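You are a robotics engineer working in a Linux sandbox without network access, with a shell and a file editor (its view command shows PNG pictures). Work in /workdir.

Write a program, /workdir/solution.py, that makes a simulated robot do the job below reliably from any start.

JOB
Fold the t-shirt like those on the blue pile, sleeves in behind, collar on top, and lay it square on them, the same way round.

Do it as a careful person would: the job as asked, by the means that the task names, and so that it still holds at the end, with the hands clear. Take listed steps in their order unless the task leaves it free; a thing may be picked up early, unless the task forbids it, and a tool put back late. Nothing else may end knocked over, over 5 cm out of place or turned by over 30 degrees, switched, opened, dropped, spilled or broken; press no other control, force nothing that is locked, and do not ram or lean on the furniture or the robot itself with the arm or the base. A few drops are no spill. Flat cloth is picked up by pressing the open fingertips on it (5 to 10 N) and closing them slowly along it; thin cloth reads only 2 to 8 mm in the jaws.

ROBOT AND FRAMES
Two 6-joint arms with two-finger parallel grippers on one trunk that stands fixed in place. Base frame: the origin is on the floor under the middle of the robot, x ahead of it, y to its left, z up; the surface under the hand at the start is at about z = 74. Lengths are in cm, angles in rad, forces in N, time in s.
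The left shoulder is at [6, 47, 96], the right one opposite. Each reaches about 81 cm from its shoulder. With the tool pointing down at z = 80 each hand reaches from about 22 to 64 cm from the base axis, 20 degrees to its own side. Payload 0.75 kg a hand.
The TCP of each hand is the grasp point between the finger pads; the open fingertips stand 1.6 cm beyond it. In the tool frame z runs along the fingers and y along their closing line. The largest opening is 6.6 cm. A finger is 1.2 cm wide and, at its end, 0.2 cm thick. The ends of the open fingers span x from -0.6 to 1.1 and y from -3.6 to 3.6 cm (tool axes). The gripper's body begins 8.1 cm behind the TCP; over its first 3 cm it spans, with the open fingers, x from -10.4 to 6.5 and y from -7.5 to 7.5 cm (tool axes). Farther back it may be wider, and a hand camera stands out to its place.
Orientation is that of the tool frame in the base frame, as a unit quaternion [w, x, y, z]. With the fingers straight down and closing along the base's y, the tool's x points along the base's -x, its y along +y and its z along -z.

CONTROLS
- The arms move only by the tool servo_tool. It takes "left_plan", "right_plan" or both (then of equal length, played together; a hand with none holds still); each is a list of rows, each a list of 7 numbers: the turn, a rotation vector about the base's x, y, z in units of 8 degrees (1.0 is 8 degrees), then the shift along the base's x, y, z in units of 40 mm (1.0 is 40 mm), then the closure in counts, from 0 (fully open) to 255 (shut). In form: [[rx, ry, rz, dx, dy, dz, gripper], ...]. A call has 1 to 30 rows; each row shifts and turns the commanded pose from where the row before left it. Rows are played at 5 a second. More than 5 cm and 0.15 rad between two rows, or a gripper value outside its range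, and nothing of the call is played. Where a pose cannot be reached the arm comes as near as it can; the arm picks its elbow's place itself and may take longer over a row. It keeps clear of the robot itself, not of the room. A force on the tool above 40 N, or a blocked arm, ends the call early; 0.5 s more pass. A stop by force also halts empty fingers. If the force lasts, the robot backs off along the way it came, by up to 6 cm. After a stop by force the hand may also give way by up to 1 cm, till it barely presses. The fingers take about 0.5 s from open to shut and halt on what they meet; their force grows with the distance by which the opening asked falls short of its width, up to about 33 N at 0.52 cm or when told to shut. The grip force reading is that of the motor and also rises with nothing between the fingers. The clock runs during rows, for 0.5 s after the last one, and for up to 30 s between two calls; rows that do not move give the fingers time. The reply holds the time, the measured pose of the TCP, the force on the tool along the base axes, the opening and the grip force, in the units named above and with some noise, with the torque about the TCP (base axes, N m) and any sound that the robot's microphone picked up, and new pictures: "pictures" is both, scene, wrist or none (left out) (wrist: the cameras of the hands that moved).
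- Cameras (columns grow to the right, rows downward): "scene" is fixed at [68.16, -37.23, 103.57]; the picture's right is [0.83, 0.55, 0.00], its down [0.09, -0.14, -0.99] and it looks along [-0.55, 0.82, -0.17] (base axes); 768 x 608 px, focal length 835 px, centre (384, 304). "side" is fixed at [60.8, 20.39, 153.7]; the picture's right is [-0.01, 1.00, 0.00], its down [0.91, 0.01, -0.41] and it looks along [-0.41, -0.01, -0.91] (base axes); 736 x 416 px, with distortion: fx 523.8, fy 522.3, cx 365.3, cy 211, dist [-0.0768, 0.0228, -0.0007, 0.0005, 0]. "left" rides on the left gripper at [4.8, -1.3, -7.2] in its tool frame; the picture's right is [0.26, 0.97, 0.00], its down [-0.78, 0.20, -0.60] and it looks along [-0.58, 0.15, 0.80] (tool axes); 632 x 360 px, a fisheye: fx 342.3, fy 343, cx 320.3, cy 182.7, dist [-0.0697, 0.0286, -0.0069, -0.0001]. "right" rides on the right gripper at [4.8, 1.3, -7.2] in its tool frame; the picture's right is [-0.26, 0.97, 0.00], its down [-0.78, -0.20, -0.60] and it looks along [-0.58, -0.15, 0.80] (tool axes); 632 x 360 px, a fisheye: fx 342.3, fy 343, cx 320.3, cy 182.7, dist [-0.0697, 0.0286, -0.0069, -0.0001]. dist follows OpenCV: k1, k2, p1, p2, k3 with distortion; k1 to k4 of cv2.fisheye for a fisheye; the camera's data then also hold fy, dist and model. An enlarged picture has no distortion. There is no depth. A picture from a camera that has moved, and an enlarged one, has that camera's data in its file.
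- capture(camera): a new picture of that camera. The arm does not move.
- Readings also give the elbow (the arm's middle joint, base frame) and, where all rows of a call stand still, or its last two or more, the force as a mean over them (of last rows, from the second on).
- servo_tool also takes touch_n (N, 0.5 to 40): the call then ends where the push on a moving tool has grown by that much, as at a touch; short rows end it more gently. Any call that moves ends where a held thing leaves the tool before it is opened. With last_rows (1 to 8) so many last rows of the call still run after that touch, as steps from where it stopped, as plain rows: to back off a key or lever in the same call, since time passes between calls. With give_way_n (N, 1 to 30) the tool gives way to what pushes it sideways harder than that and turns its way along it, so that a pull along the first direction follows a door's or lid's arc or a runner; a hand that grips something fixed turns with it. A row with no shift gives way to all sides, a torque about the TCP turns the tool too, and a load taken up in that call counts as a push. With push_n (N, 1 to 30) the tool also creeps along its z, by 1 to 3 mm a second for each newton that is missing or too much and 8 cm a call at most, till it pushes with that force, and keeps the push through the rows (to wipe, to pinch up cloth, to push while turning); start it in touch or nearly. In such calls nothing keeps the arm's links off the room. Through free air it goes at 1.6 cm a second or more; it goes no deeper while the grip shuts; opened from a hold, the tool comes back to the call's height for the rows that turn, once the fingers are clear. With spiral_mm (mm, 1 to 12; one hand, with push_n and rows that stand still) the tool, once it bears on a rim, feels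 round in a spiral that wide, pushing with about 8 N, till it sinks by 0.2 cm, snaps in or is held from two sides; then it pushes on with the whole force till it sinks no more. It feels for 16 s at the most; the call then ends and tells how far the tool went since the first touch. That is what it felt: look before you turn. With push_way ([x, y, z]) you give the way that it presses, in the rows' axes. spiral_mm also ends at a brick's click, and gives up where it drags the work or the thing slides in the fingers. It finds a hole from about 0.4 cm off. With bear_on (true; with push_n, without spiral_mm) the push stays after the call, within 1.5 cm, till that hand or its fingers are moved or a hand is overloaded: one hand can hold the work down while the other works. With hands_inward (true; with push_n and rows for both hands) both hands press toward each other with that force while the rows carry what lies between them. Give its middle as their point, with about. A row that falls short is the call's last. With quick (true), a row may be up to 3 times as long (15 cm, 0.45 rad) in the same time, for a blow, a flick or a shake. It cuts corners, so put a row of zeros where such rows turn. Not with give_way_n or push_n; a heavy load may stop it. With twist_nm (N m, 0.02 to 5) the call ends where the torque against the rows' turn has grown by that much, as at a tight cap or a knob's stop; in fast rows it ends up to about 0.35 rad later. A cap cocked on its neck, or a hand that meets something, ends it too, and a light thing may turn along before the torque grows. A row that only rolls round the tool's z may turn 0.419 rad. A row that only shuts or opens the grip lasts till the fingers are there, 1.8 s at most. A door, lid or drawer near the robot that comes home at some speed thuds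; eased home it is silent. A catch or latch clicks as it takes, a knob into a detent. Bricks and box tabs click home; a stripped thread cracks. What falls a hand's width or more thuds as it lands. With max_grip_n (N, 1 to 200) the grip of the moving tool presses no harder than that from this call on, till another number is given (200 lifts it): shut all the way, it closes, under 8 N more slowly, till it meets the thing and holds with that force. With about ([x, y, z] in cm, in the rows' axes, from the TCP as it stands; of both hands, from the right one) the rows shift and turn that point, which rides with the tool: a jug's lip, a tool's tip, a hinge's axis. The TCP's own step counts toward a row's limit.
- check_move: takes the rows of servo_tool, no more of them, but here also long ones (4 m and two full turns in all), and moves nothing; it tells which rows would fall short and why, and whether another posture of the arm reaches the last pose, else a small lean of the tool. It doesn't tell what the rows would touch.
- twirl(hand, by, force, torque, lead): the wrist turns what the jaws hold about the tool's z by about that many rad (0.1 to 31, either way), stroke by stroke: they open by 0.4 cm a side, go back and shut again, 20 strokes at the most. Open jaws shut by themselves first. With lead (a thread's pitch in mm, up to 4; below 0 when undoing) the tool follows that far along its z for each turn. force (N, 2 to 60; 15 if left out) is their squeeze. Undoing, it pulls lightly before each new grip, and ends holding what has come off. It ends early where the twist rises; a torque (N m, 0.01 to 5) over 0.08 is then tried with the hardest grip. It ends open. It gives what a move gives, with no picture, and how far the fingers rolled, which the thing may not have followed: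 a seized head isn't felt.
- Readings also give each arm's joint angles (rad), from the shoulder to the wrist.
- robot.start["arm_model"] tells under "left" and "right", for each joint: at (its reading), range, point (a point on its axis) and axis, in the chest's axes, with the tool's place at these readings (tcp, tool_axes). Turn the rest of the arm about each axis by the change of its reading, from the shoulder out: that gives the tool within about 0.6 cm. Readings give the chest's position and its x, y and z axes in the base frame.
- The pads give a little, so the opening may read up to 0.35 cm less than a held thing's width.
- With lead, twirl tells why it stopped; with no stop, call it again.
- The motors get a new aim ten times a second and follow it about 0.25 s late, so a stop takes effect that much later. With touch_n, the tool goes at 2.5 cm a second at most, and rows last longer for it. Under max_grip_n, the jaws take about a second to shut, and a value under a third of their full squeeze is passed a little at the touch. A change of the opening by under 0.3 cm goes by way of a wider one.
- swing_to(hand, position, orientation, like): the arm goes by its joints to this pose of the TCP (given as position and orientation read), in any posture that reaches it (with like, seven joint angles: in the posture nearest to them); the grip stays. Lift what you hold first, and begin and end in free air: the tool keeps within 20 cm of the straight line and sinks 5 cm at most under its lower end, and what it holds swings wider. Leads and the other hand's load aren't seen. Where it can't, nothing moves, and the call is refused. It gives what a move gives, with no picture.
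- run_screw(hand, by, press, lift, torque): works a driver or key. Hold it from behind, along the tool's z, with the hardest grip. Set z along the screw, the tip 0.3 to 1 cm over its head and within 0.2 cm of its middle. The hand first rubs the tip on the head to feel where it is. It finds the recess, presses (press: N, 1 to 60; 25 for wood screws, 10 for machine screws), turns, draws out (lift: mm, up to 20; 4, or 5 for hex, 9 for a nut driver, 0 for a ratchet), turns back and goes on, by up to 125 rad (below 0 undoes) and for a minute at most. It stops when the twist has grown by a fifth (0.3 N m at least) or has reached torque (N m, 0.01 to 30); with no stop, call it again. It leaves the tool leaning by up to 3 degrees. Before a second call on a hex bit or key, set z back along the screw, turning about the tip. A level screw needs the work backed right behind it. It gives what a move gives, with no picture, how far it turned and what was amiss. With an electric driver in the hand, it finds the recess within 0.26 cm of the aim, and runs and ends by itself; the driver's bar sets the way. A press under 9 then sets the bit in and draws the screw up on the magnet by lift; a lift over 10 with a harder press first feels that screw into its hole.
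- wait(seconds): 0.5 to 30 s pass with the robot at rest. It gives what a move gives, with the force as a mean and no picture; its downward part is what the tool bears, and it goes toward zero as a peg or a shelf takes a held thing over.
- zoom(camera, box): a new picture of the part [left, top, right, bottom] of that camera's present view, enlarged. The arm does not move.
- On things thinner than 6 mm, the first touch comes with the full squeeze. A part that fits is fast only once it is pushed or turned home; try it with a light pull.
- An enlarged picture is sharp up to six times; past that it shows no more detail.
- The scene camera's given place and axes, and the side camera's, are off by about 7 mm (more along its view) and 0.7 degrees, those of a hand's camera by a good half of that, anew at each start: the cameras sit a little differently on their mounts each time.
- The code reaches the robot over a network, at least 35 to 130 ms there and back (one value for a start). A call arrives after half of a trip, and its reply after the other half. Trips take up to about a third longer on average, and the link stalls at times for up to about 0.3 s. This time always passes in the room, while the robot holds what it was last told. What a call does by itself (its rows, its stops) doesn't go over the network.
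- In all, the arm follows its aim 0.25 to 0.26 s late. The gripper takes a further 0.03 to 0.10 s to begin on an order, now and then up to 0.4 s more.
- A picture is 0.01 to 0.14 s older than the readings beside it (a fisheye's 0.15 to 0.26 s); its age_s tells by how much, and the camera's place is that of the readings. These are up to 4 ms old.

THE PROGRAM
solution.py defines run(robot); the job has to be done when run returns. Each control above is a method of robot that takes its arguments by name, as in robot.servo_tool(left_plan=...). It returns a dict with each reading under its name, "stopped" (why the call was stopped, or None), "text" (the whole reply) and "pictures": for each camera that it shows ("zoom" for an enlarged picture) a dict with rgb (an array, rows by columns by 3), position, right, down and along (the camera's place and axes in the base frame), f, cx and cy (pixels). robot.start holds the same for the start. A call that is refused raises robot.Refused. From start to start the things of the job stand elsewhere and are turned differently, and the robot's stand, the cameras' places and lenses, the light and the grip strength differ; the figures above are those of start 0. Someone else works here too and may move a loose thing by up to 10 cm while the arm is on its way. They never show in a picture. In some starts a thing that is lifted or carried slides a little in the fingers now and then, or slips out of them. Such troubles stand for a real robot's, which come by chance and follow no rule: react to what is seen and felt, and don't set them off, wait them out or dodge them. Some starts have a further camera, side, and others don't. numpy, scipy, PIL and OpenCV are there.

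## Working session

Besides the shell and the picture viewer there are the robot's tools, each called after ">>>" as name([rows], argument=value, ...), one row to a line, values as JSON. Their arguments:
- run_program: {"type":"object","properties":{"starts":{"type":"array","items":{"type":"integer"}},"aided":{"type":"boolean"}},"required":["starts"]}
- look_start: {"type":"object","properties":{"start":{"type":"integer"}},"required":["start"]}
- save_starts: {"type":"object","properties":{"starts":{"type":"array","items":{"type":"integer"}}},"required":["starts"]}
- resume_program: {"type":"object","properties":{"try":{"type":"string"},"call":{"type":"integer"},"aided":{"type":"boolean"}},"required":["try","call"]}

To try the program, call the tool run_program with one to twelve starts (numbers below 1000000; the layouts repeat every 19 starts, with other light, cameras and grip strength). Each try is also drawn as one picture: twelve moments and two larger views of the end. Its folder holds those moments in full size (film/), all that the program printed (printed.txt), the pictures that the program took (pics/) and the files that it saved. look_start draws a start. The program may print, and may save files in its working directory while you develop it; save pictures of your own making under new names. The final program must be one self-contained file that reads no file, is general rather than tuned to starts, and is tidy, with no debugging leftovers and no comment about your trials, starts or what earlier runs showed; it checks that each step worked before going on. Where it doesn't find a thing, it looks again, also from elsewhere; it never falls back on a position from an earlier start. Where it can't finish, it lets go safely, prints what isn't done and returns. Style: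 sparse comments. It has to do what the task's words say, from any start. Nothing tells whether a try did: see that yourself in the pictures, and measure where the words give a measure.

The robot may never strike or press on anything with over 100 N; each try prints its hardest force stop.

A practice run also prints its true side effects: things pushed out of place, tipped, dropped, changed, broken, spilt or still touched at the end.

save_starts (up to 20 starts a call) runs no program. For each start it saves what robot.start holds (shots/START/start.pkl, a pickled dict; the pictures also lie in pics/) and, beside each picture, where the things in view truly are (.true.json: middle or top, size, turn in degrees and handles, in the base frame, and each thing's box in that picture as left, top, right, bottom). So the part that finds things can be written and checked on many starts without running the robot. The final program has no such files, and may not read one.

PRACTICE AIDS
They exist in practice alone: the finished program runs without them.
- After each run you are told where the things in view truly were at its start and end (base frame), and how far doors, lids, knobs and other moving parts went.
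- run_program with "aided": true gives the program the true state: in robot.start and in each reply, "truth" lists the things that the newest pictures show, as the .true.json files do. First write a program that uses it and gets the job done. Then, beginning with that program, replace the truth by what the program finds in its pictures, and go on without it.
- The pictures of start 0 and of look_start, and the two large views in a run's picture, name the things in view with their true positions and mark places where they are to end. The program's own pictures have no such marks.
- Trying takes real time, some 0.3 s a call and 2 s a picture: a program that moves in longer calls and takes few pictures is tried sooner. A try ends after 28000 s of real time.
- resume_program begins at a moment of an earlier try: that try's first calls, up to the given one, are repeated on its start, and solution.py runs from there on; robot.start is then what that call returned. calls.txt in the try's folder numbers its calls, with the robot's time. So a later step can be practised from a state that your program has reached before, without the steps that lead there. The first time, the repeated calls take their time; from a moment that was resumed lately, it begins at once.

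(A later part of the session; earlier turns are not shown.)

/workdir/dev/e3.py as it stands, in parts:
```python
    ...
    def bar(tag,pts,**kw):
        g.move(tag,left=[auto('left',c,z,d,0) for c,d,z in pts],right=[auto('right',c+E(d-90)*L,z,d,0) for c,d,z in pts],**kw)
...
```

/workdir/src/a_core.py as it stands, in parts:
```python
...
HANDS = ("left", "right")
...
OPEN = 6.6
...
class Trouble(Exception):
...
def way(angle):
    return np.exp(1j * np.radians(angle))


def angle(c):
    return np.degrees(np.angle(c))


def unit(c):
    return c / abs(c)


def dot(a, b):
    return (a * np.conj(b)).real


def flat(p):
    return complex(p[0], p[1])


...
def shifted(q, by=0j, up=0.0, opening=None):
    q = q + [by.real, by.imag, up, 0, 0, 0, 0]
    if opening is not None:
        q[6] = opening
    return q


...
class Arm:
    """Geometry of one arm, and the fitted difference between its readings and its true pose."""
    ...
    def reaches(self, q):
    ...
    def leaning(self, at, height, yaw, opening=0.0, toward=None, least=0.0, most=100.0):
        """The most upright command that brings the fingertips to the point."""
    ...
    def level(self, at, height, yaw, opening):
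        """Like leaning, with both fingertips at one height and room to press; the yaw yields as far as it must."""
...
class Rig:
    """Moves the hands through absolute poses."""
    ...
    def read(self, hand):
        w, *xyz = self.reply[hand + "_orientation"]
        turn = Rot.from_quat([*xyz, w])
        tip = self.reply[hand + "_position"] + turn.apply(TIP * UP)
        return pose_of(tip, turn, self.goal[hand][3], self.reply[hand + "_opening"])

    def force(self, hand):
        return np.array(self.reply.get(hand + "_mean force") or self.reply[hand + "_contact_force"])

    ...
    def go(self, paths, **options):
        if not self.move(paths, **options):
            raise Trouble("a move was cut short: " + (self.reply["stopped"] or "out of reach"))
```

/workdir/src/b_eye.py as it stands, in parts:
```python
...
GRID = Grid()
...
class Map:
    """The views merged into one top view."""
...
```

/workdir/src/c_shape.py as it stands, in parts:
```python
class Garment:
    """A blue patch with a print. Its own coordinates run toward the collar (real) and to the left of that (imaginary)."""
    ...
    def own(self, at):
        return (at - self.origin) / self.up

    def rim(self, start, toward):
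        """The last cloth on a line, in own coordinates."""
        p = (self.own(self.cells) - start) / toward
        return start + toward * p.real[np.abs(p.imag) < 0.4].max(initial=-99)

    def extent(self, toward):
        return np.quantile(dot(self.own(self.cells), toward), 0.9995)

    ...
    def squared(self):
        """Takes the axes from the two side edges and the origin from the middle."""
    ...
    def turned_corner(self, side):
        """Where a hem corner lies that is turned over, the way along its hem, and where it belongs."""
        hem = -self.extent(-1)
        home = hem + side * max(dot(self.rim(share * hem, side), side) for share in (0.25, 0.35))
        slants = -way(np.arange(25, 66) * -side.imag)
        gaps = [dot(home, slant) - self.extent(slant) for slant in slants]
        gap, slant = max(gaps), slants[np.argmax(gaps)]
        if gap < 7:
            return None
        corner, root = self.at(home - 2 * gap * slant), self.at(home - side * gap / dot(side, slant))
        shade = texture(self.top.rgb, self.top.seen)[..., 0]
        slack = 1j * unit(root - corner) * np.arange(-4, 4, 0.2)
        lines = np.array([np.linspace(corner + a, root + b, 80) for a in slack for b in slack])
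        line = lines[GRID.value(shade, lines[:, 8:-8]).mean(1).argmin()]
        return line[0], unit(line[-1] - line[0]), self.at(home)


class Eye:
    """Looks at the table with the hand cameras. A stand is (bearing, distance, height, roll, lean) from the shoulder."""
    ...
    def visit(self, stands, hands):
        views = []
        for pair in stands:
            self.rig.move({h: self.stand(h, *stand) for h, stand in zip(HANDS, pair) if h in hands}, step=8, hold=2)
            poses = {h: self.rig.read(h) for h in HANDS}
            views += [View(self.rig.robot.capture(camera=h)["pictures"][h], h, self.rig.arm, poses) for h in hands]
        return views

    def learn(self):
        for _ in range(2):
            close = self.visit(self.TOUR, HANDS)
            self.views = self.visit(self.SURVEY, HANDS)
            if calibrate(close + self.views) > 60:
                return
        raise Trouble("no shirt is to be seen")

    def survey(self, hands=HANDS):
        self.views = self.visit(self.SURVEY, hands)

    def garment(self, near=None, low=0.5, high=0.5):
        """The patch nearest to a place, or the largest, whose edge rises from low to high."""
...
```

View /workdir/pics/o.png

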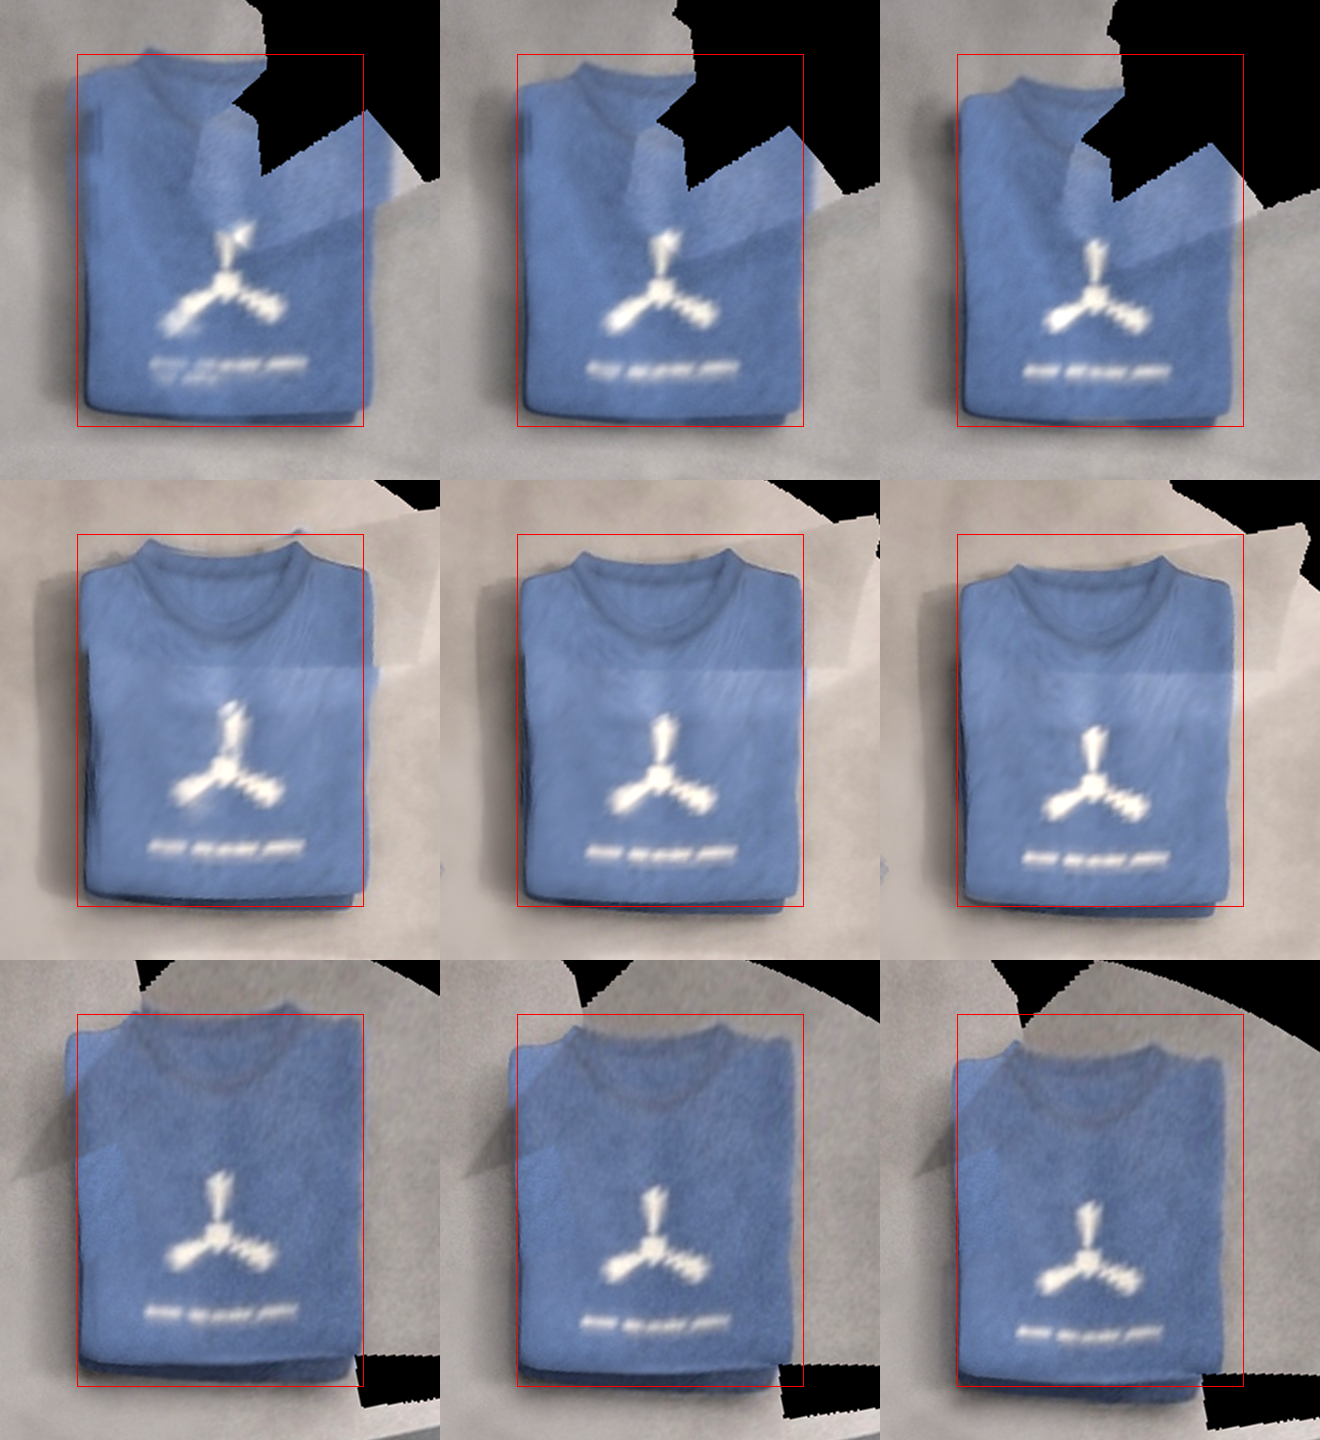

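View /workdir/shots/1/pics/000_side.png

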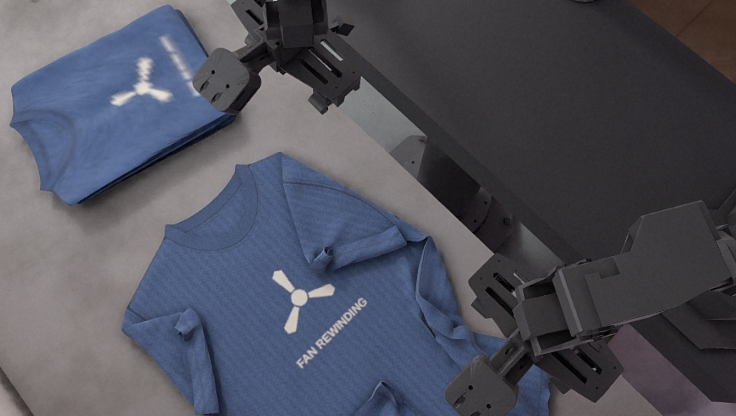

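```bash
cd /workdir; sed -i 's/self.at(home - 2 \* gap \* slant)/self.at(home - (2 * gap - 2.2) * slant)/' src/c_shape.py
cat > src/d_hands.py <<'E'


class Hands:
    """Pinches cloth, carries it and lets it go."""

    PLY = 0.08

    def __init__(self, rig):
        self.rig = rig

    def nudge(self, hands, by=0j, up=0.0, opening=None, **options):
        self.rig.move({h: shifted(self.rig.goal[h], by, up, opening) for h in hands}, **options)

    def above(self, hand, q, height):
        at = flat(q) - min(height / 4, 4) * unit(flat(q) - self.rig.arm[hand].foot) * (q[0] > 33)
        return self.rig.arm[hand].leaning(at, height, q[3], q[6], least=0.7 * abs(flat(q[4:])))

    def approach(self, poses, gap):
        for h, q in poses.items():
            if not self.rig.arm[h].reaches(shifted(q, up=gap)):
                raise Trouble("a place that is needed lies out of reach")
        self.rig.go({h: self.above(h, q, 24) for h, q in poses.items()}, step=7)
        self.rig.go({h: [shifted(q, up=gap + 2), shifted(q, up=gap)] for h, q in poses.items()})

    def settle(self, poses):
        """Moves to the poses, allowing for how far the hands now trail their commands."""
        lag = {h: np.r_[self.rig.read(h)[:3] - self.rig.goal[h][:3], 0, 0, 0, 0] for h in poses}
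        self.rig.move({h: q - lag[h] for h, q in poses.items()}, step=2)

    def press(self, poses, force):
        self.approach(poses, 3.5)
        idle = {h: self.rig.force(h)[2] for h in poses}
        self.settle({h: shifted(q, up=-force / 14) for h, q in poses.items()})
        for _ in range(3):
            lack = {h: force - self.rig.force(h)[2] + idle[h] for h in poses}
            deeper = {h: shifted(self.rig.goal[h], up=-min(n / 9, 0.8)) for h, n in lack.items() if n > 0.3 * force + 0.5}
            if not deeper:
                break
            self.rig.move(deeper)

    def on_cloth(self, hand, at, yaw, opening, height=0.2):
        q = self.rig.arm[hand].level(at, height, yaw, opening)
        return shifted(q, up=0.9 * np.sin(np.radians(abs(flat(q[4:])))))

    def shut(self, hands):
        self.nudge(hands, up=-0.1, opening=0, least=5, hold=1)

    def plies(self, hand):
        return self.rig.read(hand)[6] / self.PLY

    def pinch(self, poses, force, plies):
        self.press(poses, force)
        self.shut(poses)
        for _ in range(2):
            thin = [h for h in poses if self.plies(h) < plies]
            if thin:
                self.rig.move({h: [shifted(self.rig.goal[h], up=up, opening=poses[h][6] + 0.6) for up in (2, -0.5)]
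                               for h in thin}, least=2)
                self.shut(thin)
        return all(self.plies(h) >= plies / 2 for h in poses)

    def rise(self, hands, by=0j):
        self.rig.move({h: [shifted(self.rig.goal[h], by, 4), self.above(h, shifted(self.rig.goal[h], by), 22)] for h in hands})

    def carry(self, hold, stations, **options):
        """Both hands go through the stations (middle, heading from right to left, height) as if joined by a bar."""
        paths = {h: [] for h in HANDS}
        for station in np.array(stations, complex):
            leg = np.abs(station - hold.station) * [1, 0.3, 1]
            for middle, heading, height in np.linspace(hold.station, station, int(np.linalg.norm(leg) / 12) + 2)[1:]:
                for h, side in zip(HANDS, (0.5, -0.5)):
                    paths[h].append(self.rig.arm[h].leaning(middle + side * hold.span * way(heading.real), height.real,
                                                            heading.real + hold.twist[h], least=min(height.real / 2, 18)))
            hold.station = station
        self.rig.go(paths, **options)
        if min(map(self.plies, HANDS)) < 0.6:
            raise Trouble("the shirt slipped out of a hand")


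class Hold:
    """How the two hands stand to each other while they hold the shirt taut."""

    def __init__(self, rig, stretch):
        left, right = (flat(rig.read(h)) for h in HANDS)
        self.span = abs(left - right) + stretch
        self.station = np.array([(left + right) / 2, angle(left - right), 0.5])
        self.twist = {h: rig.goal[h][3] - angle(left - right) for h in HANDS}
E
cat > src/e_job.py <<'E'


class Job:
    NEAR = 29.5
    PARK, PARK_UP = 34.4 + 27.9j, way(-23)
    DOCK, DOCK_UP = 46.1 - 23.4j, way(23)

    def __init__(self, robot):
        self.rig = Rig(robot)
        self.eye, self.hands = Eye(self.rig), Hands(self.rig)

    def open_corner(self, shirt):
        corner, along, home = shirt.turned_corner(1j)
        arm, kind = self.rig.arm["left"], V["unflop"]
        if kind == "direct":
            at, yaw = corner + along * (9 - 1.3j), angle(along) - 90
        elif kind == "edge":
            at, yaw = corner + along * (5 - 1.3j), angle(along) - 90
        else:
            at, yaw = corner + along * (2.2 - 2j), angle(along) - 45
        q = self.hands.on_cloth("left", at, yaw, 4.0, 0.3)
        self.hands.press({"left": q}, 3)
        self.hands.shut(["left"])
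        if self.hands.plies("left") < 1:
            raise Trouble("the hem corner was not caught")
        inset = (at - corner) / along
        end = home + shirt.up * complex(-inset.imag, -inset.real)
        if kind == "direct":
            self.rig.go({"left": [arm.leaning(at + (end - at) * s, z, yaw + t) for s, z, t in ((0.15, 9, 0), (0.6, 17, 0), (0.8, 17, 90))]})
            return end
        if kind == "hem":
            arc = [(at + shirt.up * (-5 + 1j), 12), (at + shirt.up * (-15 + 2j), 22), (end + shirt.up * (-1 - 9j), 20),
                   (end + shirt.up * (-1 - 1j), 11), (end + shirt.up * (-1 + 2.5j), 2)]
        else:
            end += 2 * unit(end - at)
            arc = [(at + (end - at) * (1 - np.cos(a)) / 2, 2 + 0.6 * abs(end - at) * np.sin(a)) for a in np.linspace(0, np.pi, 6)[1:]]
        self.rig.go({"left": [arm.leaning(c, z, yaw) for c, z in arc]})
        self.hands.nudge(["left"], up=0.1, opening=4, least=2)
        self.hands.rise(["left"], 2 * unit(end - at))

    def fold_sides(self, shirt, held=None):
        line = 1j * (self.pile.width / 2 + V["line"])
        across = angle(1j * shirt.up)
        places = {"left": shirt.at(shirt.rim(line, -1) + V["hem_in"]), "right": shirt.at(shirt.rim(line, 1) - V["sh_in"])}
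        poses = {"left": self.hands.on_cloth("left", places["left"], across - 90, V["bite"]),
                 "right": self.hands.on_cloth("right", places["right"], across + V["ryaw"], V["bite"])}
        if held is not None or V["wipe"]:
            if not self.hands.pinch({"right": poses.pop("right")}, 7, 3):
                raise Trouble("the shoulder was not caught")
        if V["wipe"]:
            q = self.hands.on_cloth("left", places["left"] + 12 * shirt.up, across - 90, 5)
            self.hands.press({"left": q}, 2)
            self.hands.nudge(["left"], -17 * shirt.up, step=3)
            self.hands.nudge(["left"], up=5)
        if held is None and not self.hands.pinch(poses, 7, 3):
            raise Trouble("the shirt was not caught")
        hold = Hold(self.rig, V["stretch"])
        if held is not None:
            hold.span = abs(held - places["right"]) - 0.5
            hold.station[2] = 8
        hold.twist["right"] = V["rtwist"] if V["rtwist"] is not None else hold.twist["right"]
        collar = max(-24, self.pile.cells.imag.max() + 4)
        y = 1j * (collar + shirt.extent(1) - shirt.own(places["right"]).real + hold.span / 2)
        near, far, low = self.NEAR, self.NEAR + self.pile.width + V["far"], self.pile.width + V["low"]
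        self.hands.carry(hold, [(hold.station[0].real - 3 + 1j * hold.station[0].imag, 90, 16), (54 + y, 90, 52)], hold=2)
        self.hands.carry(hold, [(near - V["over"] + y, 90, low)], step=4)
        self.hands.carry(hold, [(near + 1 + y, 90, low), (far - 3 + y, 90, 4.5), (far + y, 90, 0.8)], step=3.5)
        self.hands.nudge(HANDS, 1, 0.2, opening=V["bite"], least=3)
        self.hands.rise(HANDS, 0.5)

    def lay(self, hold, fold, up, base):
        """Hangs the shirt from its fold and draws it down, so that the fold ends at that place."""
        heading, drop = angle(1j * up), self.pile.length - 2
        self.hands.carry(hold, [(fold + drop * up, heading, base + drop + 3)], hold=2)
        self.hands.carry(hold, [(fold + (drop - 4) * up, heading, base + drop - 3), (fold + 3 * up, heading, base + 5),
                                (fold, heading, base + 1.0)], step=3.5)
        self.hands.nudge(HANDS, -up, 0.2, opening=4, least=3)
        self.hands.rise(HANDS, -0.5 * up)

    def fold_across(self, strip):
        line = strip.extent(1) - self.pile.length - V["xline"]
        across = angle(1j * strip.up)
        poses = {h: self.hands.on_cloth(h, strip.at(strip.rim(line, side) - V["x_in"] * side), across, V["xbite"], 0.4)
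                 for h, side in zip(HANDS, (1j, -1j))}
        if not self.hands.pinch(poses, V["xforce"], 6):
            raise Trouble("the shirt was not caught")
        hold = Hold(self.rig, 0.8)
        middle, heading, _ = hold.station
        self.hands.carry(hold, [(middle, heading, 20), (middle + 3, 15, 39), (54 + 13j, 67, 40)])
        self.lay(hold, self.PARK, self.PARK_UP, 0)

    def look_at_pile(self, near, high=2.5):
        self.eye.survey()
        return self.eye.garment(near, 0.7, high).squared()

    def stroke(self, pile, middle, up):
        """One push at the foot of the pile, placed so that it turns as it slides."""
        shift, turn = middle - pile.origin, angle(up / pile.up)
        push = unit(shift) * way(-turn / 2) / pile.up
        inward = max((1, 1j, -1, -1j), key=lambda side: dot(side, push))
        depth, breadth = (pile.width, pile.length) if inward.imag else (pile.length - 3, pile.width)
        lever = (pile.length * pile.width / 6.4) * np.radians(turn) / abs(shift)
        slant = push / inward
        offset = np.clip(-(lever + depth / 2 * slant.imag) / slant.real, 6 - breadth / 2, breadth / 2 - 8 * abs(inward.imag))
        touch = pile.rim(1j * inward * offset, -inward) - 0.8 * inward
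        arm = self.rig.arm["right"]

        def at(share, back=0.0):
            facing = pile.up * way(turn * share)
            place = pile.origin + shift * share + facing * (touch - back * inward)
            return arm.leaning(place, 1.0, angle(facing) + 90 * abs(inward.imag), OPEN, facing * inward, least=9)

        self.hands.approach({"right": at(0, 2.5)}, 3)
        self.hands.settle({"right": at(0, 2.5)})
        self.rig.go({"right": [at(s) for s in np.linspace(0, 1, 5)] + [at(1, 2.5)]}, step=2)
        self.hands.rise(["right"])

    def slide(self, pile, middle, up, slack, high=2.5):
        for _ in range(4):
            if abs(pile.origin - middle) < slack and abs(angle(up / pile.up)) < 3 * slack:
                break
            self.stroke(pile, middle, up)
            pile = self.look_at_pile(middle, high)
        return pile

    def stack(self, packet, pile):
        across = angle(1j * packet.up)
        spots = [packet.rim(side * (packet.width / 2 - V["t_in"]), -1) + V["t_deep"] for side in (1j, -1j)]
        poses = {h: self.hands.on_cloth(h, packet.at(spot), yaw, V["tbite"], 0.3)
                 for h, spot, yaw in zip(HANDS, spots, (across - 180, across))}
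        if not self.hands.pinch(poses, V["tforce"], 6):
            raise Trouble("the shirt was not caught")
        hold = Hold(self.rig, 0.8)
        middle, heading, _ = hold.station
        self.hands.carry(hold, [(middle + 8 * packet.up, heading, 16), (middle + 24 * packet.up, heading, 38), (62, 90, 42)])
        self.lay(hold, pile.at(packet.own(middle)), pile.up, 4)

    def work(self):
        self.eye.learn()
        shirt = self.eye.garment()
        self.pile = self.eye.garment(self.rig.arm["right"].foot + 40, 0.7, 2.5).squared()
        held = self.open_corner(shirt)
        if held is None:
            self.eye.survey()
            shirt = self.eye.garment()
        self.fold_sides(shirt, held)
        self.eye.survey()
        self.fold_across(self.eye.garment().squared())
        pile = self.slide(self.look_at_pile(self.pile.origin), self.DOCK, self.DOCK_UP, 2.5)
        self.stack(self.eye.garment(self.PARK + 17 * self.PARK_UP, 0.5, 1.2).squared(), pile)
        self.slide(self.look_at_pile(pile.origin, 4.5), self.pile.origin, self.pile.up, 2, 4.5)


def run(robot):
    try:
        Job(robot).work()
    except (Trouble, robot.Refused) as trouble:
        print("Not done:", trouble)
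E
cat > dev/rec.py <<'E'


import pickle, time, sys, traceback
NECKS=np.array([42.9-10.5j,51.8-16.8j,48.6-15.9j,54.6-17.9j,40.9-12.8j,43.3-18.3j,49.1-20j,41-17.5j,50.3-17.4j,42.7-13.8j,43.9-19.3j,42.2-16.3j,41.3-16j,46.6-16.3j,45-15.7j,50.6-16.9j,48.5-16.4j,41.5-15j,48.5-14j])
np.set_printoptions(precision=1,suppress=True,linewidth=200)
def say(*a):
    with open('out.txt','a') as f: print(*a,file=f)
def where():
    n=[f.name for f in traceback.extract_stack()]; n=n[n.index('work')+1:] if 'work' in n else n[-8:]
    return '.'.join(k for k in n if k not in('move','go','servo_tool','capture','where','nudge','keep','visit','<listcomp>','garment2','squared2'))
class Rec:
    def __init__(s,r):
        s.r=r; s.start=s.last=r.start; s.Refused=r.Refused; s.n=0; s.t0=time.time(); s.seen={}; s.truth(r.start); s.k=0
    def truth(s,o):
        for t in o.get('truth') or []:
            if 'shirt' not in t['name']: continue
            key='T' if 'work' in t['name'] else 'P%d'%(t['centre'][2]>76); v={k:x for k,x in t.items() if k not in('name','box','size','foot_top_z')}
            if s.seen.get(key)!=v: say('   ',key,' '.join(f'{k}={x}' for k,x in v.items()).replace(', ',','))
            s.seen[key]=v
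    def keep(s,o,tag):
        s.truth(o)
        for c,p in (o.get('pictures') or {}).items():
            p=dict(p); p['jpg']=cv2.imencode('.jpg',p.pop('rgb')[:,:,::-1],[1,95])[1]
            with open('log.pkl','ab') as f: pickle.dump(dict(tag=tag,n=s.n,cam=c,pic=p,truth=o.get('truth'),goal={h:q.copy() for h,q in s.rig.goal.items()},errors={h:a.errors for h,a in s.rig.arm.items()},read={k:v for k,v in s.last.items() if k not in('pictures','text')}),f)
    def capture(s,camera):
        o=s.r.capture(camera=camera); s.n+=1; s.keep(o,where()); return o
    def servo_tool(s,**kw):
        o=s.last=s.r.servo_tool(**kw); s.n+=1; return o
    def __getattr__(s,k): return getattr(s.r,k)
_move=Rig.move
def move(self,paths,**kw):
    s=self.robot; s.rig=self; ok=_move(self,paths,**kw); o=self.reply; tag=where(); quiet=('survey' in tag or 'learn' in tag)
    for h in paths:
        q=self.read(h); g=self.goal[h]
        if not quiet or not ok: say(f"{s.n} {tag} t={o['clock']:.0f}/{time.time()-s.t0:.0f} {h[0]} p={q[:3]-[0,0,74]} yaw={q[3]:.0f} ln={np.hypot(*q[4:6]):.0f} err={q[:3]-g[:3]} F={np.round(self.force(h))} op={q[6]}")
    if not ok: say('   STOP',o['stopped'],[l for l in o['text'].split('\n') if 'reach' in l or 'short' in l])
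    if not quiet and V.get('pics',1):
        cams=[h for h in paths if self.read(h)[2]<82 and 'approach' not in tag]
        if 'carry' in tag or tag.endswith('open_corner'): cams+=['scene','side']
        for c in cams:
            try: s.capture(c)
            except s.Refused: pass
    return ok
Rig.move=move
_g=Eye.garment; _sq=Garment.squared
def garment2(self,*a,**k):
    s=self.rig.robot
    if getattr(s,'views',None) is not self.views:
        s.views=self.views; s.k+=1; m=Map(self.views,a[2] if len(a)>2 and a[2]>3 else 1.0)
        cv2.imwrite('map%d.jpg'%s.k,np.clip(m.rgb[::-1,::-1,::-1]*1.3,0,255).astype(np.uint8),[1,93]); say('MAP',s.k,where())
        if s.k==1: say('errors',*[a.errors[:6] for a in self.rig.arm.values()])
    return _g(self,*a,**k)
def squared2(self):
    _sq(self); say('   box',where(),np.round(self.origin,1),'ang %.1f  %.1f x %.1f'%(angle(self.up),self.length,self.width),'emblem',np.round(self.own(self.emblem),1)); return self
Eye.garment=garment2; Garment.squared=squared2
_run=run
def run(robot):
    t=[t for t in robot.start.get('truth') or [] if 'work' in t['name']]
    k=int(np.argmin(abs(NECKS-flat(t[0]['neck'])))) if t else -1
    V.update(VARIANTS.get(k,{})); say('layout',k,VARIANTS.get(k),'wall',time.time()%10000)
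    _run(Rec(robot))
E
cat > dev/var.py <<'E'


V=dict(unflop='arc',wipe=0,line=0.5,hem_in=3,sh_in=3,bite=4,ryaw=90,rtwist=None,stretch=1.2,far=-1.5,low=-2.5,over=2,xline=0.5,x_in=3,xbite=4.5,xforce=9,t_in=3,t_deep=1.2,tbite=5,tforce=6)
VARIANTS={
18:dict(),
16:dict(unflop='hem',ryaw=0),
13:dict(unflop='edge',t_deep=2.8,tbite=4.5),
7:dict(unflop='direct'),
1:dict(unflop='hem',wipe=1,x_in=4),
8:dict(unflop='edge',bite=3,sh_in=2.3,hem_in=2,rtwist=0),
5:dict(unflop='arc',wipe=1,bite=3,sh_in=2.3,hem_in=2),
17:dict(unflop='hem',low=-1,t_deep=2.8,tbite=4.5),
12:dict(unflop='edge',wipe=1,stretch=2.5,x_in=4,t_in=4),
2:dict(unflop='direct',ryaw=0,low=-1),
3:dict(unflop='arc',wipe=1,low=-4),
0:dict(unflop='hem',stretch=2.5,xbite=3.5),
}
E
cat > dev/build.sh <<'E'
cd /workdir; cat src/a_core.py src/b_eye.py src/c_shape.py src/d_hands.py src/e_job.py > solution.py
[ "$1" = final ] || cat dev/var.py dev/rec.py $1 >> solution.py
E
cat > dev/dry.py <<'E'


# dry run: every move is flown 6 cm too high, and the folded shapes are made up
V['pics']=0
_lean=Arm.leaning
_m2=Rig.move
def lifted(self,paths,**kw):
    if 'stroke' in where() and V.get('realpush'): return _m2(self,paths,**kw)
    P={h:np.array(np.atleast_2d(p)) for h,p in paths.items()}
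    for p in P.values(): p[:,2]=np.maximum(p[:,2],81)
    return _m2(self,P,**kw)
Rig.move=lifted
Hands.plies=lambda s,h:8
def _press(self,poses,force): self.approach(poses,3.5)
Hands.press=_press
def fake(o,up,L,W):
    g=Garment.__new__(Garment); g.origin=g.emblem=o; g.up=up; c=(GRID.cells-o)/up; g.cells=GRID.cells[(abs(c.real)<L/2)&(abs(c.imag)<W/2)]; return g.squared()
def work(self):
    self.eye.learn()
    shirt = self.eye.garment()
    self.pile = self.eye.garment(self.rig.arm["right"].foot + 40, 0.7, 2.5).squared()
    held = self.open_corner(shirt)
    if held is None: self.eye.visit(Eye.SURVEY[-1:],HANDS)
    self.fold_sides(shirt, held)
    self.eye.visit(Eye.SURVEY[::3],HANDS)
    self.fold_across(fake(43.5+1j*(33+max(-24, self.pile.cells.imag.max() + 4)),-1j,66,28))
    self.eye.visit(Eye.SURVEY[::3],HANDS)
    self.stroke(self.pile,self.DOCK,self.DOCK_UP)
    self.eye.visit(Eye.SURVEY[::3],HANDS)
    pile=fake(self.DOCK,self.DOCK_UP,36,28)
    self.stack(fake(self.PARK+16*self.PARK_UP,self.PARK_UP,36,28),pile)
    self.eye.visit(Eye.SURVEY[::3],HANDS)
    self.stroke(pile,self.pile.origin,self.pile.up)
    say('END')
Job.work=work
E
sh dev/build.sh dev/dry.py; python3 -c "import solution"
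```

```text
(no output)
```

>>> run_program(starts=[18,7,3,0], aided=true)

```text
start 18: the program crashed; ended at 43 s after 36 calls; force stops 0; side effects: none; picture: runs/007_start18/film.png
truly, at the start (base frame, cm): blue work t-shirt middle [47.7, 16.0, 74.7], its own corners (two of the hem, then the upper outer ends) [[47.0, 26.7, 76.7], [27.5, 41.7, 74.2], [42.6, 6.2, 77.1], [62.6, -1.5, 76.2]], the middle of its top edge [48.5, -14.0, 74.2], 67% lying open
truly, at the end (base frame, cm): blue work t-shirt middle [47.7, 16.0, 74.7], its own corners (two of the hem, then the upper outer ends) [[47.0, 26.7, 76.7], [27.5, 41.7, 74.2], [42.6, 6.2, 77.1], [62.6, -1.5, 76.2]], the middle of its top edge [48.5, -14.0, 74.2], 67% lying open; folded blue t-shirt middle [43.3, -40.7, 76.9], turned -88.0 degrees; folded blue t-shirt middle [44.0, -41.4, 74.9], turned -91.0 degrees
Traceback (most recent call last):
  File "solution.py", line 896, in run
    _run(Rec(robot))
    ~~~~^^^^^^^^^^^^
  File "solution.py", line 816, in run
    Job(robot).work()
    ~~~~~~~~~~~~~~~^^
  File "solution.py", line 920, in work
    self.fold_sides(shirt, held)
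    ~~~~~~~~~~~~~~~^^^^^^^^^^^^^
  File "solution.py", line 725, in fold_sides
    self.hands.carry(hold, [(hold.station[0].real - 3 + 1j * hold.station[0].imag, 90, 16), (54 + y, 90, 52)], hold=2)
    ~~~~~~~~~~~~~~~~^^^^^^^^^^^^^^^^^^^^^^^^^^^^^^^^^^^^^^^^^^^^^^^^^^^^^^^^^^^^^^^^^^^^^^^^^^^^^^^^^^^^^^^^^^^^^^^^^^
TypeError: Hands.carry() got multiple values for argument 'hold'

start 7: the program crashed; ended at 38 s after 31 calls; force stops 0; side effects: none; picture: runs/007_start7/film.png
truly, at the start (base frame, cm): blue work t-shirt middle [46.6, 12.0, 74.7], its own corners (two of the hem, then the upper outer ends) [[48.1, 22.6, 76.7], [32.3, 41.4, 74.2], [39.5, 3.5, 77.1], [57.4, -8.2, 76.2]], the middle of its top edge [41.0, -17.5, 74.2], 67% lying open
truly, at the end (base frame, cm): blue work t-shirt middle [46.6, 12.0, 74.7], its own corners (two of the hem, then the upper outer ends) [[48.1, 22.6, 76.7], [32.3, 41.4, 74.2], [39.5, 3.5, 77.1], [57.4, -8.2, 76.2]], the middle of its top edge [41.0, -17.5, 74.2], 67% lying open; folded blue t-shirt middle [49.0, -45.6, 76.9], turned -102.0 degrees; folded blue t-shirt middle [49.2, -46.2, 74.9], turned -105.0 degrees
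Traceback (most recent call last):
  File "solution.py", line 896, in run
    _run(Rec(robot))
    ~~~~^^^^^^^^^^^^
  File "solution.py", line 816, in run
    Job(robot).work()
    ~~~~~~~~~~~~~~~^^
  File "solution.py", line 920, in work
    self.fold_sides(shirt, held)
    ~~~~~~~~~~~~~~~^^^^^^^^^^^^^
  File "solution.py", line 725, in fold_sides
    self.hands.carry(hold, [(hold.station[0].real - 3 + 1j * hold.station[0].imag, 90, 16), (54 + y, 90, 52)], hold=2)
    ~~~~~~~~~~~~~~~~^^^^^^^^^^^^^^^^^^^^^^^^^^^^^^^^^^^^^^^^^^^^^^^^^^^^^^^^^^^^^^^^^^^^^^^^^^^^^^^^^^^^^^^^^^^^^^^^^^
TypeError: Hands.carry() got multiple values for argument 'hold'

start 3: the program crashed; ended at 56 s after 43 calls; force stops 0; side effects: none; picture: runs/007_start3/film.png
truly, at the start (base frame, cm): blue work t-shirt middle [51.9, 12.0, 74.7], its own corners (two of the hem, then the upper outer ends) [[50.5, 22.6, 76.7], [30.2, 36.4, 74.2], [47.4, 1.9, 77.1], [67.8, -4.5, 76.2]], the middle of its top edge [54.6, -17.9, 74.2], 67% lying open
truly, at the end (base frame, cm): blue work t-shirt middle [51.9, 12.0, 74.7], its own corners (two of the hem, then the upper outer ends) [[50.5, 22.6, 76.7], [30.2, 36.4, 74.2], [47.4, 1.9, 77.1], [67.8, -4.5, 76.2]], the middle of its top edge [54.6, -17.9, 74.2], 67% lying open; folded blue t-shirt middle [42.6, -43.8, 76.9], turned -98.0 degrees; folded blue t-shirt middle [43.0, -44.9, 74.9], turned -101.0 degrees
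Traceback (most recent call last):
  File "solution.py", line 896, in run
    _run(Rec(robot))
    ~~~~^^^^^^^^^^^^
  File "solution.py", line 816, in run
    Job(robot).work()
    ~~~~~~~~~~~~~~~^^
  File "solution.py", line 920, in work
    self.fold_sides(shirt, held)
    ~~~~~~~~~~~~~~~^^^^^^^^^^^^^
  File "solution.py", line 725, in fold_sides
    self.hands.carry(hold, [(hold.station[0].real - 3 + 1j * hold.station[0].imag, 90, 16), (54 + y, 90, 52)], hold=2)
    ~~~~~~~~~~~~~~~~^^^^^^^^^^^^^^^^^^^^^^^^^^^^^^^^^^^^^^^^^^^^^^^^^^^^^^^^^^^^^^^^^^^^^^^^^^^^^^^^^^^^^^^^^^^^^^^^^^
TypeError: Hands.carry() got multiple values for argument 'hold'

start 0: the program crashed; ended at 45 s after 36 calls; force stops 0; side effects: none; picture: runs/007_start0/film.png
truly, at the start (base frame, cm): blue work t-shirt middle [47.1, 19.2, 74.7], its own corners (two of the hem, then the upper outer ends) [[48.1, 29.9, 76.7], [31.4, 47.8, 74.2], [40.4, 10.3, 77.1], [58.8, -0.5, 76.2]], the middle of its top edge [42.9, -10.5, 74.2], 67% lying open
truly, at the end (base frame, cm): blue work t-shirt middle [47.1, 19.2, 74.7], its own corners (two of the hem, then the upper outer ends) [[48.1, 29.9, 76.7], [31.4, 47.8, 74.2], [40.4, 10.3, 77.1], [58.8, -0.5, 76.2]], the middle of its top edge [42.9, -10.5, 74.2], 67% lying open; folded blue t-shirt middle [46.0, -41.9, 76.9], turned -103.0 degrees; folded blue t-shirt middle [46.1, -42.4, 74.9], turned -106.0 degrees
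Traceback (most recent call last):
  File "solution.py", line 896, in run
    _run(Rec(robot))
    ~~~~^^^^^^^^^^^^
  File "solution.py", line 816, in run
    Job(robot).work()
    ~~~~~~~~~~~~~~~^^
  File "solution.py", line 920, in work
    self.fold_sides(shirt, held)
    ~~~~~~~~~~~~~~~^^^^^^^^^^^^^
  File "solution.py", line 725, in fold_sides
    self.hands.carry(hold, [(hold.station[0].real - 3 + 1j * hold.station[0].imag, 90, 16), (54 + y, 90, 52)], hold=2)
    ~~~~~~~~~~~~~~~~^^^^^^^^^^^^^^^^^^^^^^^^^^^^^^^^^^^^^^^^^^^^^^^^^^^^^^^^^^^^^^^^^^^^^^^^^^^^^^^^^^^^^^^^^^^^^^^^^^
TypeError: Hands.carry() got multiple values for argument 'hold'
```

>>> run_program(starts=[1,8], aided=true)

```text
start 1: the program crashed; ended at 55 s after 43 calls; force stops 0; side effects: none; picture: runs/008_start1/film.png
truly, at the start (base frame, cm): blue work t-shirt middle [51.6, 13.2, 74.7], its own corners (two of the hem, then the upper outer ends) [[51.1, 23.9, 76.7], [31.9, 39.3, 74.2], [46.3, 3.5, 77.1], [66.1, -4.6, 76.2]], the middle of its top edge [51.7, -16.8, 74.2], 67% lying open
truly, at the end (base frame, cm): blue work t-shirt middle [51.6, 13.2, 74.7], its own corners (two of the hem, then the upper outer ends) [[51.1, 23.9, 76.7], [31.9, 39.3, 74.2], [46.3, 3.5, 77.1], [66.1, -4.6, 76.2]], the middle of its top edge [51.7, -16.8, 74.2], 67% lying open; folded blue t-shirt middle [52.5, -41.9, 76.9], turned -101.0 degrees; folded blue t-shirt middle [52.7, -42.7, 74.9], turned -103.0 degrees
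Traceback (most recent call last):
  File "solution.py", line 896, in run
    _run(Rec(robot))
    ~~~~^^^^^^^^^^^^
  File "solution.py", line 816, in run
    Job(robot).work()
    ~~~~~~~~~~~~~~~^^
  File "solution.py", line 920, in work
    self.fold_sides(shirt, held)
    ~~~~~~~~~~~~~~~^^^^^^^^^^^^^
  File "solution.py", line 725, in fold_sides
    self.hands.carry(hold, [(hold.station[0].real - 3 + 1j * hold.station[0].imag, 90, 16), (54 + y, 90, 52)], hold=2)
    ~~~~~~~~~~~~~~~~^^^^^^^^^^^^^^^^^^^^^^^^^^^^^^^^^^^^^^^^^^^^^^^^^^^^^^^^^^^^^^^^^^^^^^^^^^^^^^^^^^^^^^^^^^^^^^^^^^
TypeError: Hands.carry() got multiple values for argument 'hold'

start 8: the program crashed; ended at 43 s after 36 calls; force stops 0; side effects: none; picture: runs/008_start8/film.png
truly, at the start (base frame, cm): blue work t-shirt middle [49.6, 12.6, 74.7], its own corners (two of the hem, then the upper outer ends) [[48.9, 23.3, 76.7], [29.5, 38.3, 74.2], [44.5, 2.8, 77.1], [64.4, -4.9, 76.2]], the middle of its top edge [50.3, -17.4, 74.2], 67% lying open
truly, at the end (base frame, cm): blue work t-shirt middle [49.6, 12.6, 74.7], its own corners (two of the hem, then the upper outer ends) [[48.9, 23.3, 76.7], [29.5, 38.3, 74.2], [44.5, 2.8, 77.1], [64.4, -4.9, 76.2]], the middle of its top edge [50.3, -17.4, 74.2], 67% lying open; folded blue t-shirt middle [44.1, -43.0, 76.9], turned -104.0 degrees; folded blue t-shirt middle [44.2, -43.3, 74.9], turned -107.0 degrees
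Traceback (most recent call last):
  File "solution.py", line 896, in run
    _run(Rec(robot))
    ~~~~^^^^^^^^^^^^
  File "solution.py", line 816, in run
    Job(robot).work()
    ~~~~~~~~~~~~~~~^^
  File "solution.py", line 920, in work
    self.fold_sides(shirt, held)
    ~~~~~~~~~~~~~~~^^^^^^^^^^^^^
  File "solution.py", line 725, in fold_sides
    self.hands.carry(hold, [(hold.station[0].real - 3 + 1j * hold.station[0].imag, 90, 16), (54 + y, 90, 52)], hold=2)
    ~~~~~~~~~~~~~~~~^^^^^^^^^^^^^^^^^^^^^^^^^^^^^^^^^^^^^^^^^^^^^^^^^^^^^^^^^^^^^^^^^^^^^^^^^^^^^^^^^^^^^^^^^^^^^^^^^^
TypeError: Hands.carry() got multiple values for argument 'hold'
```

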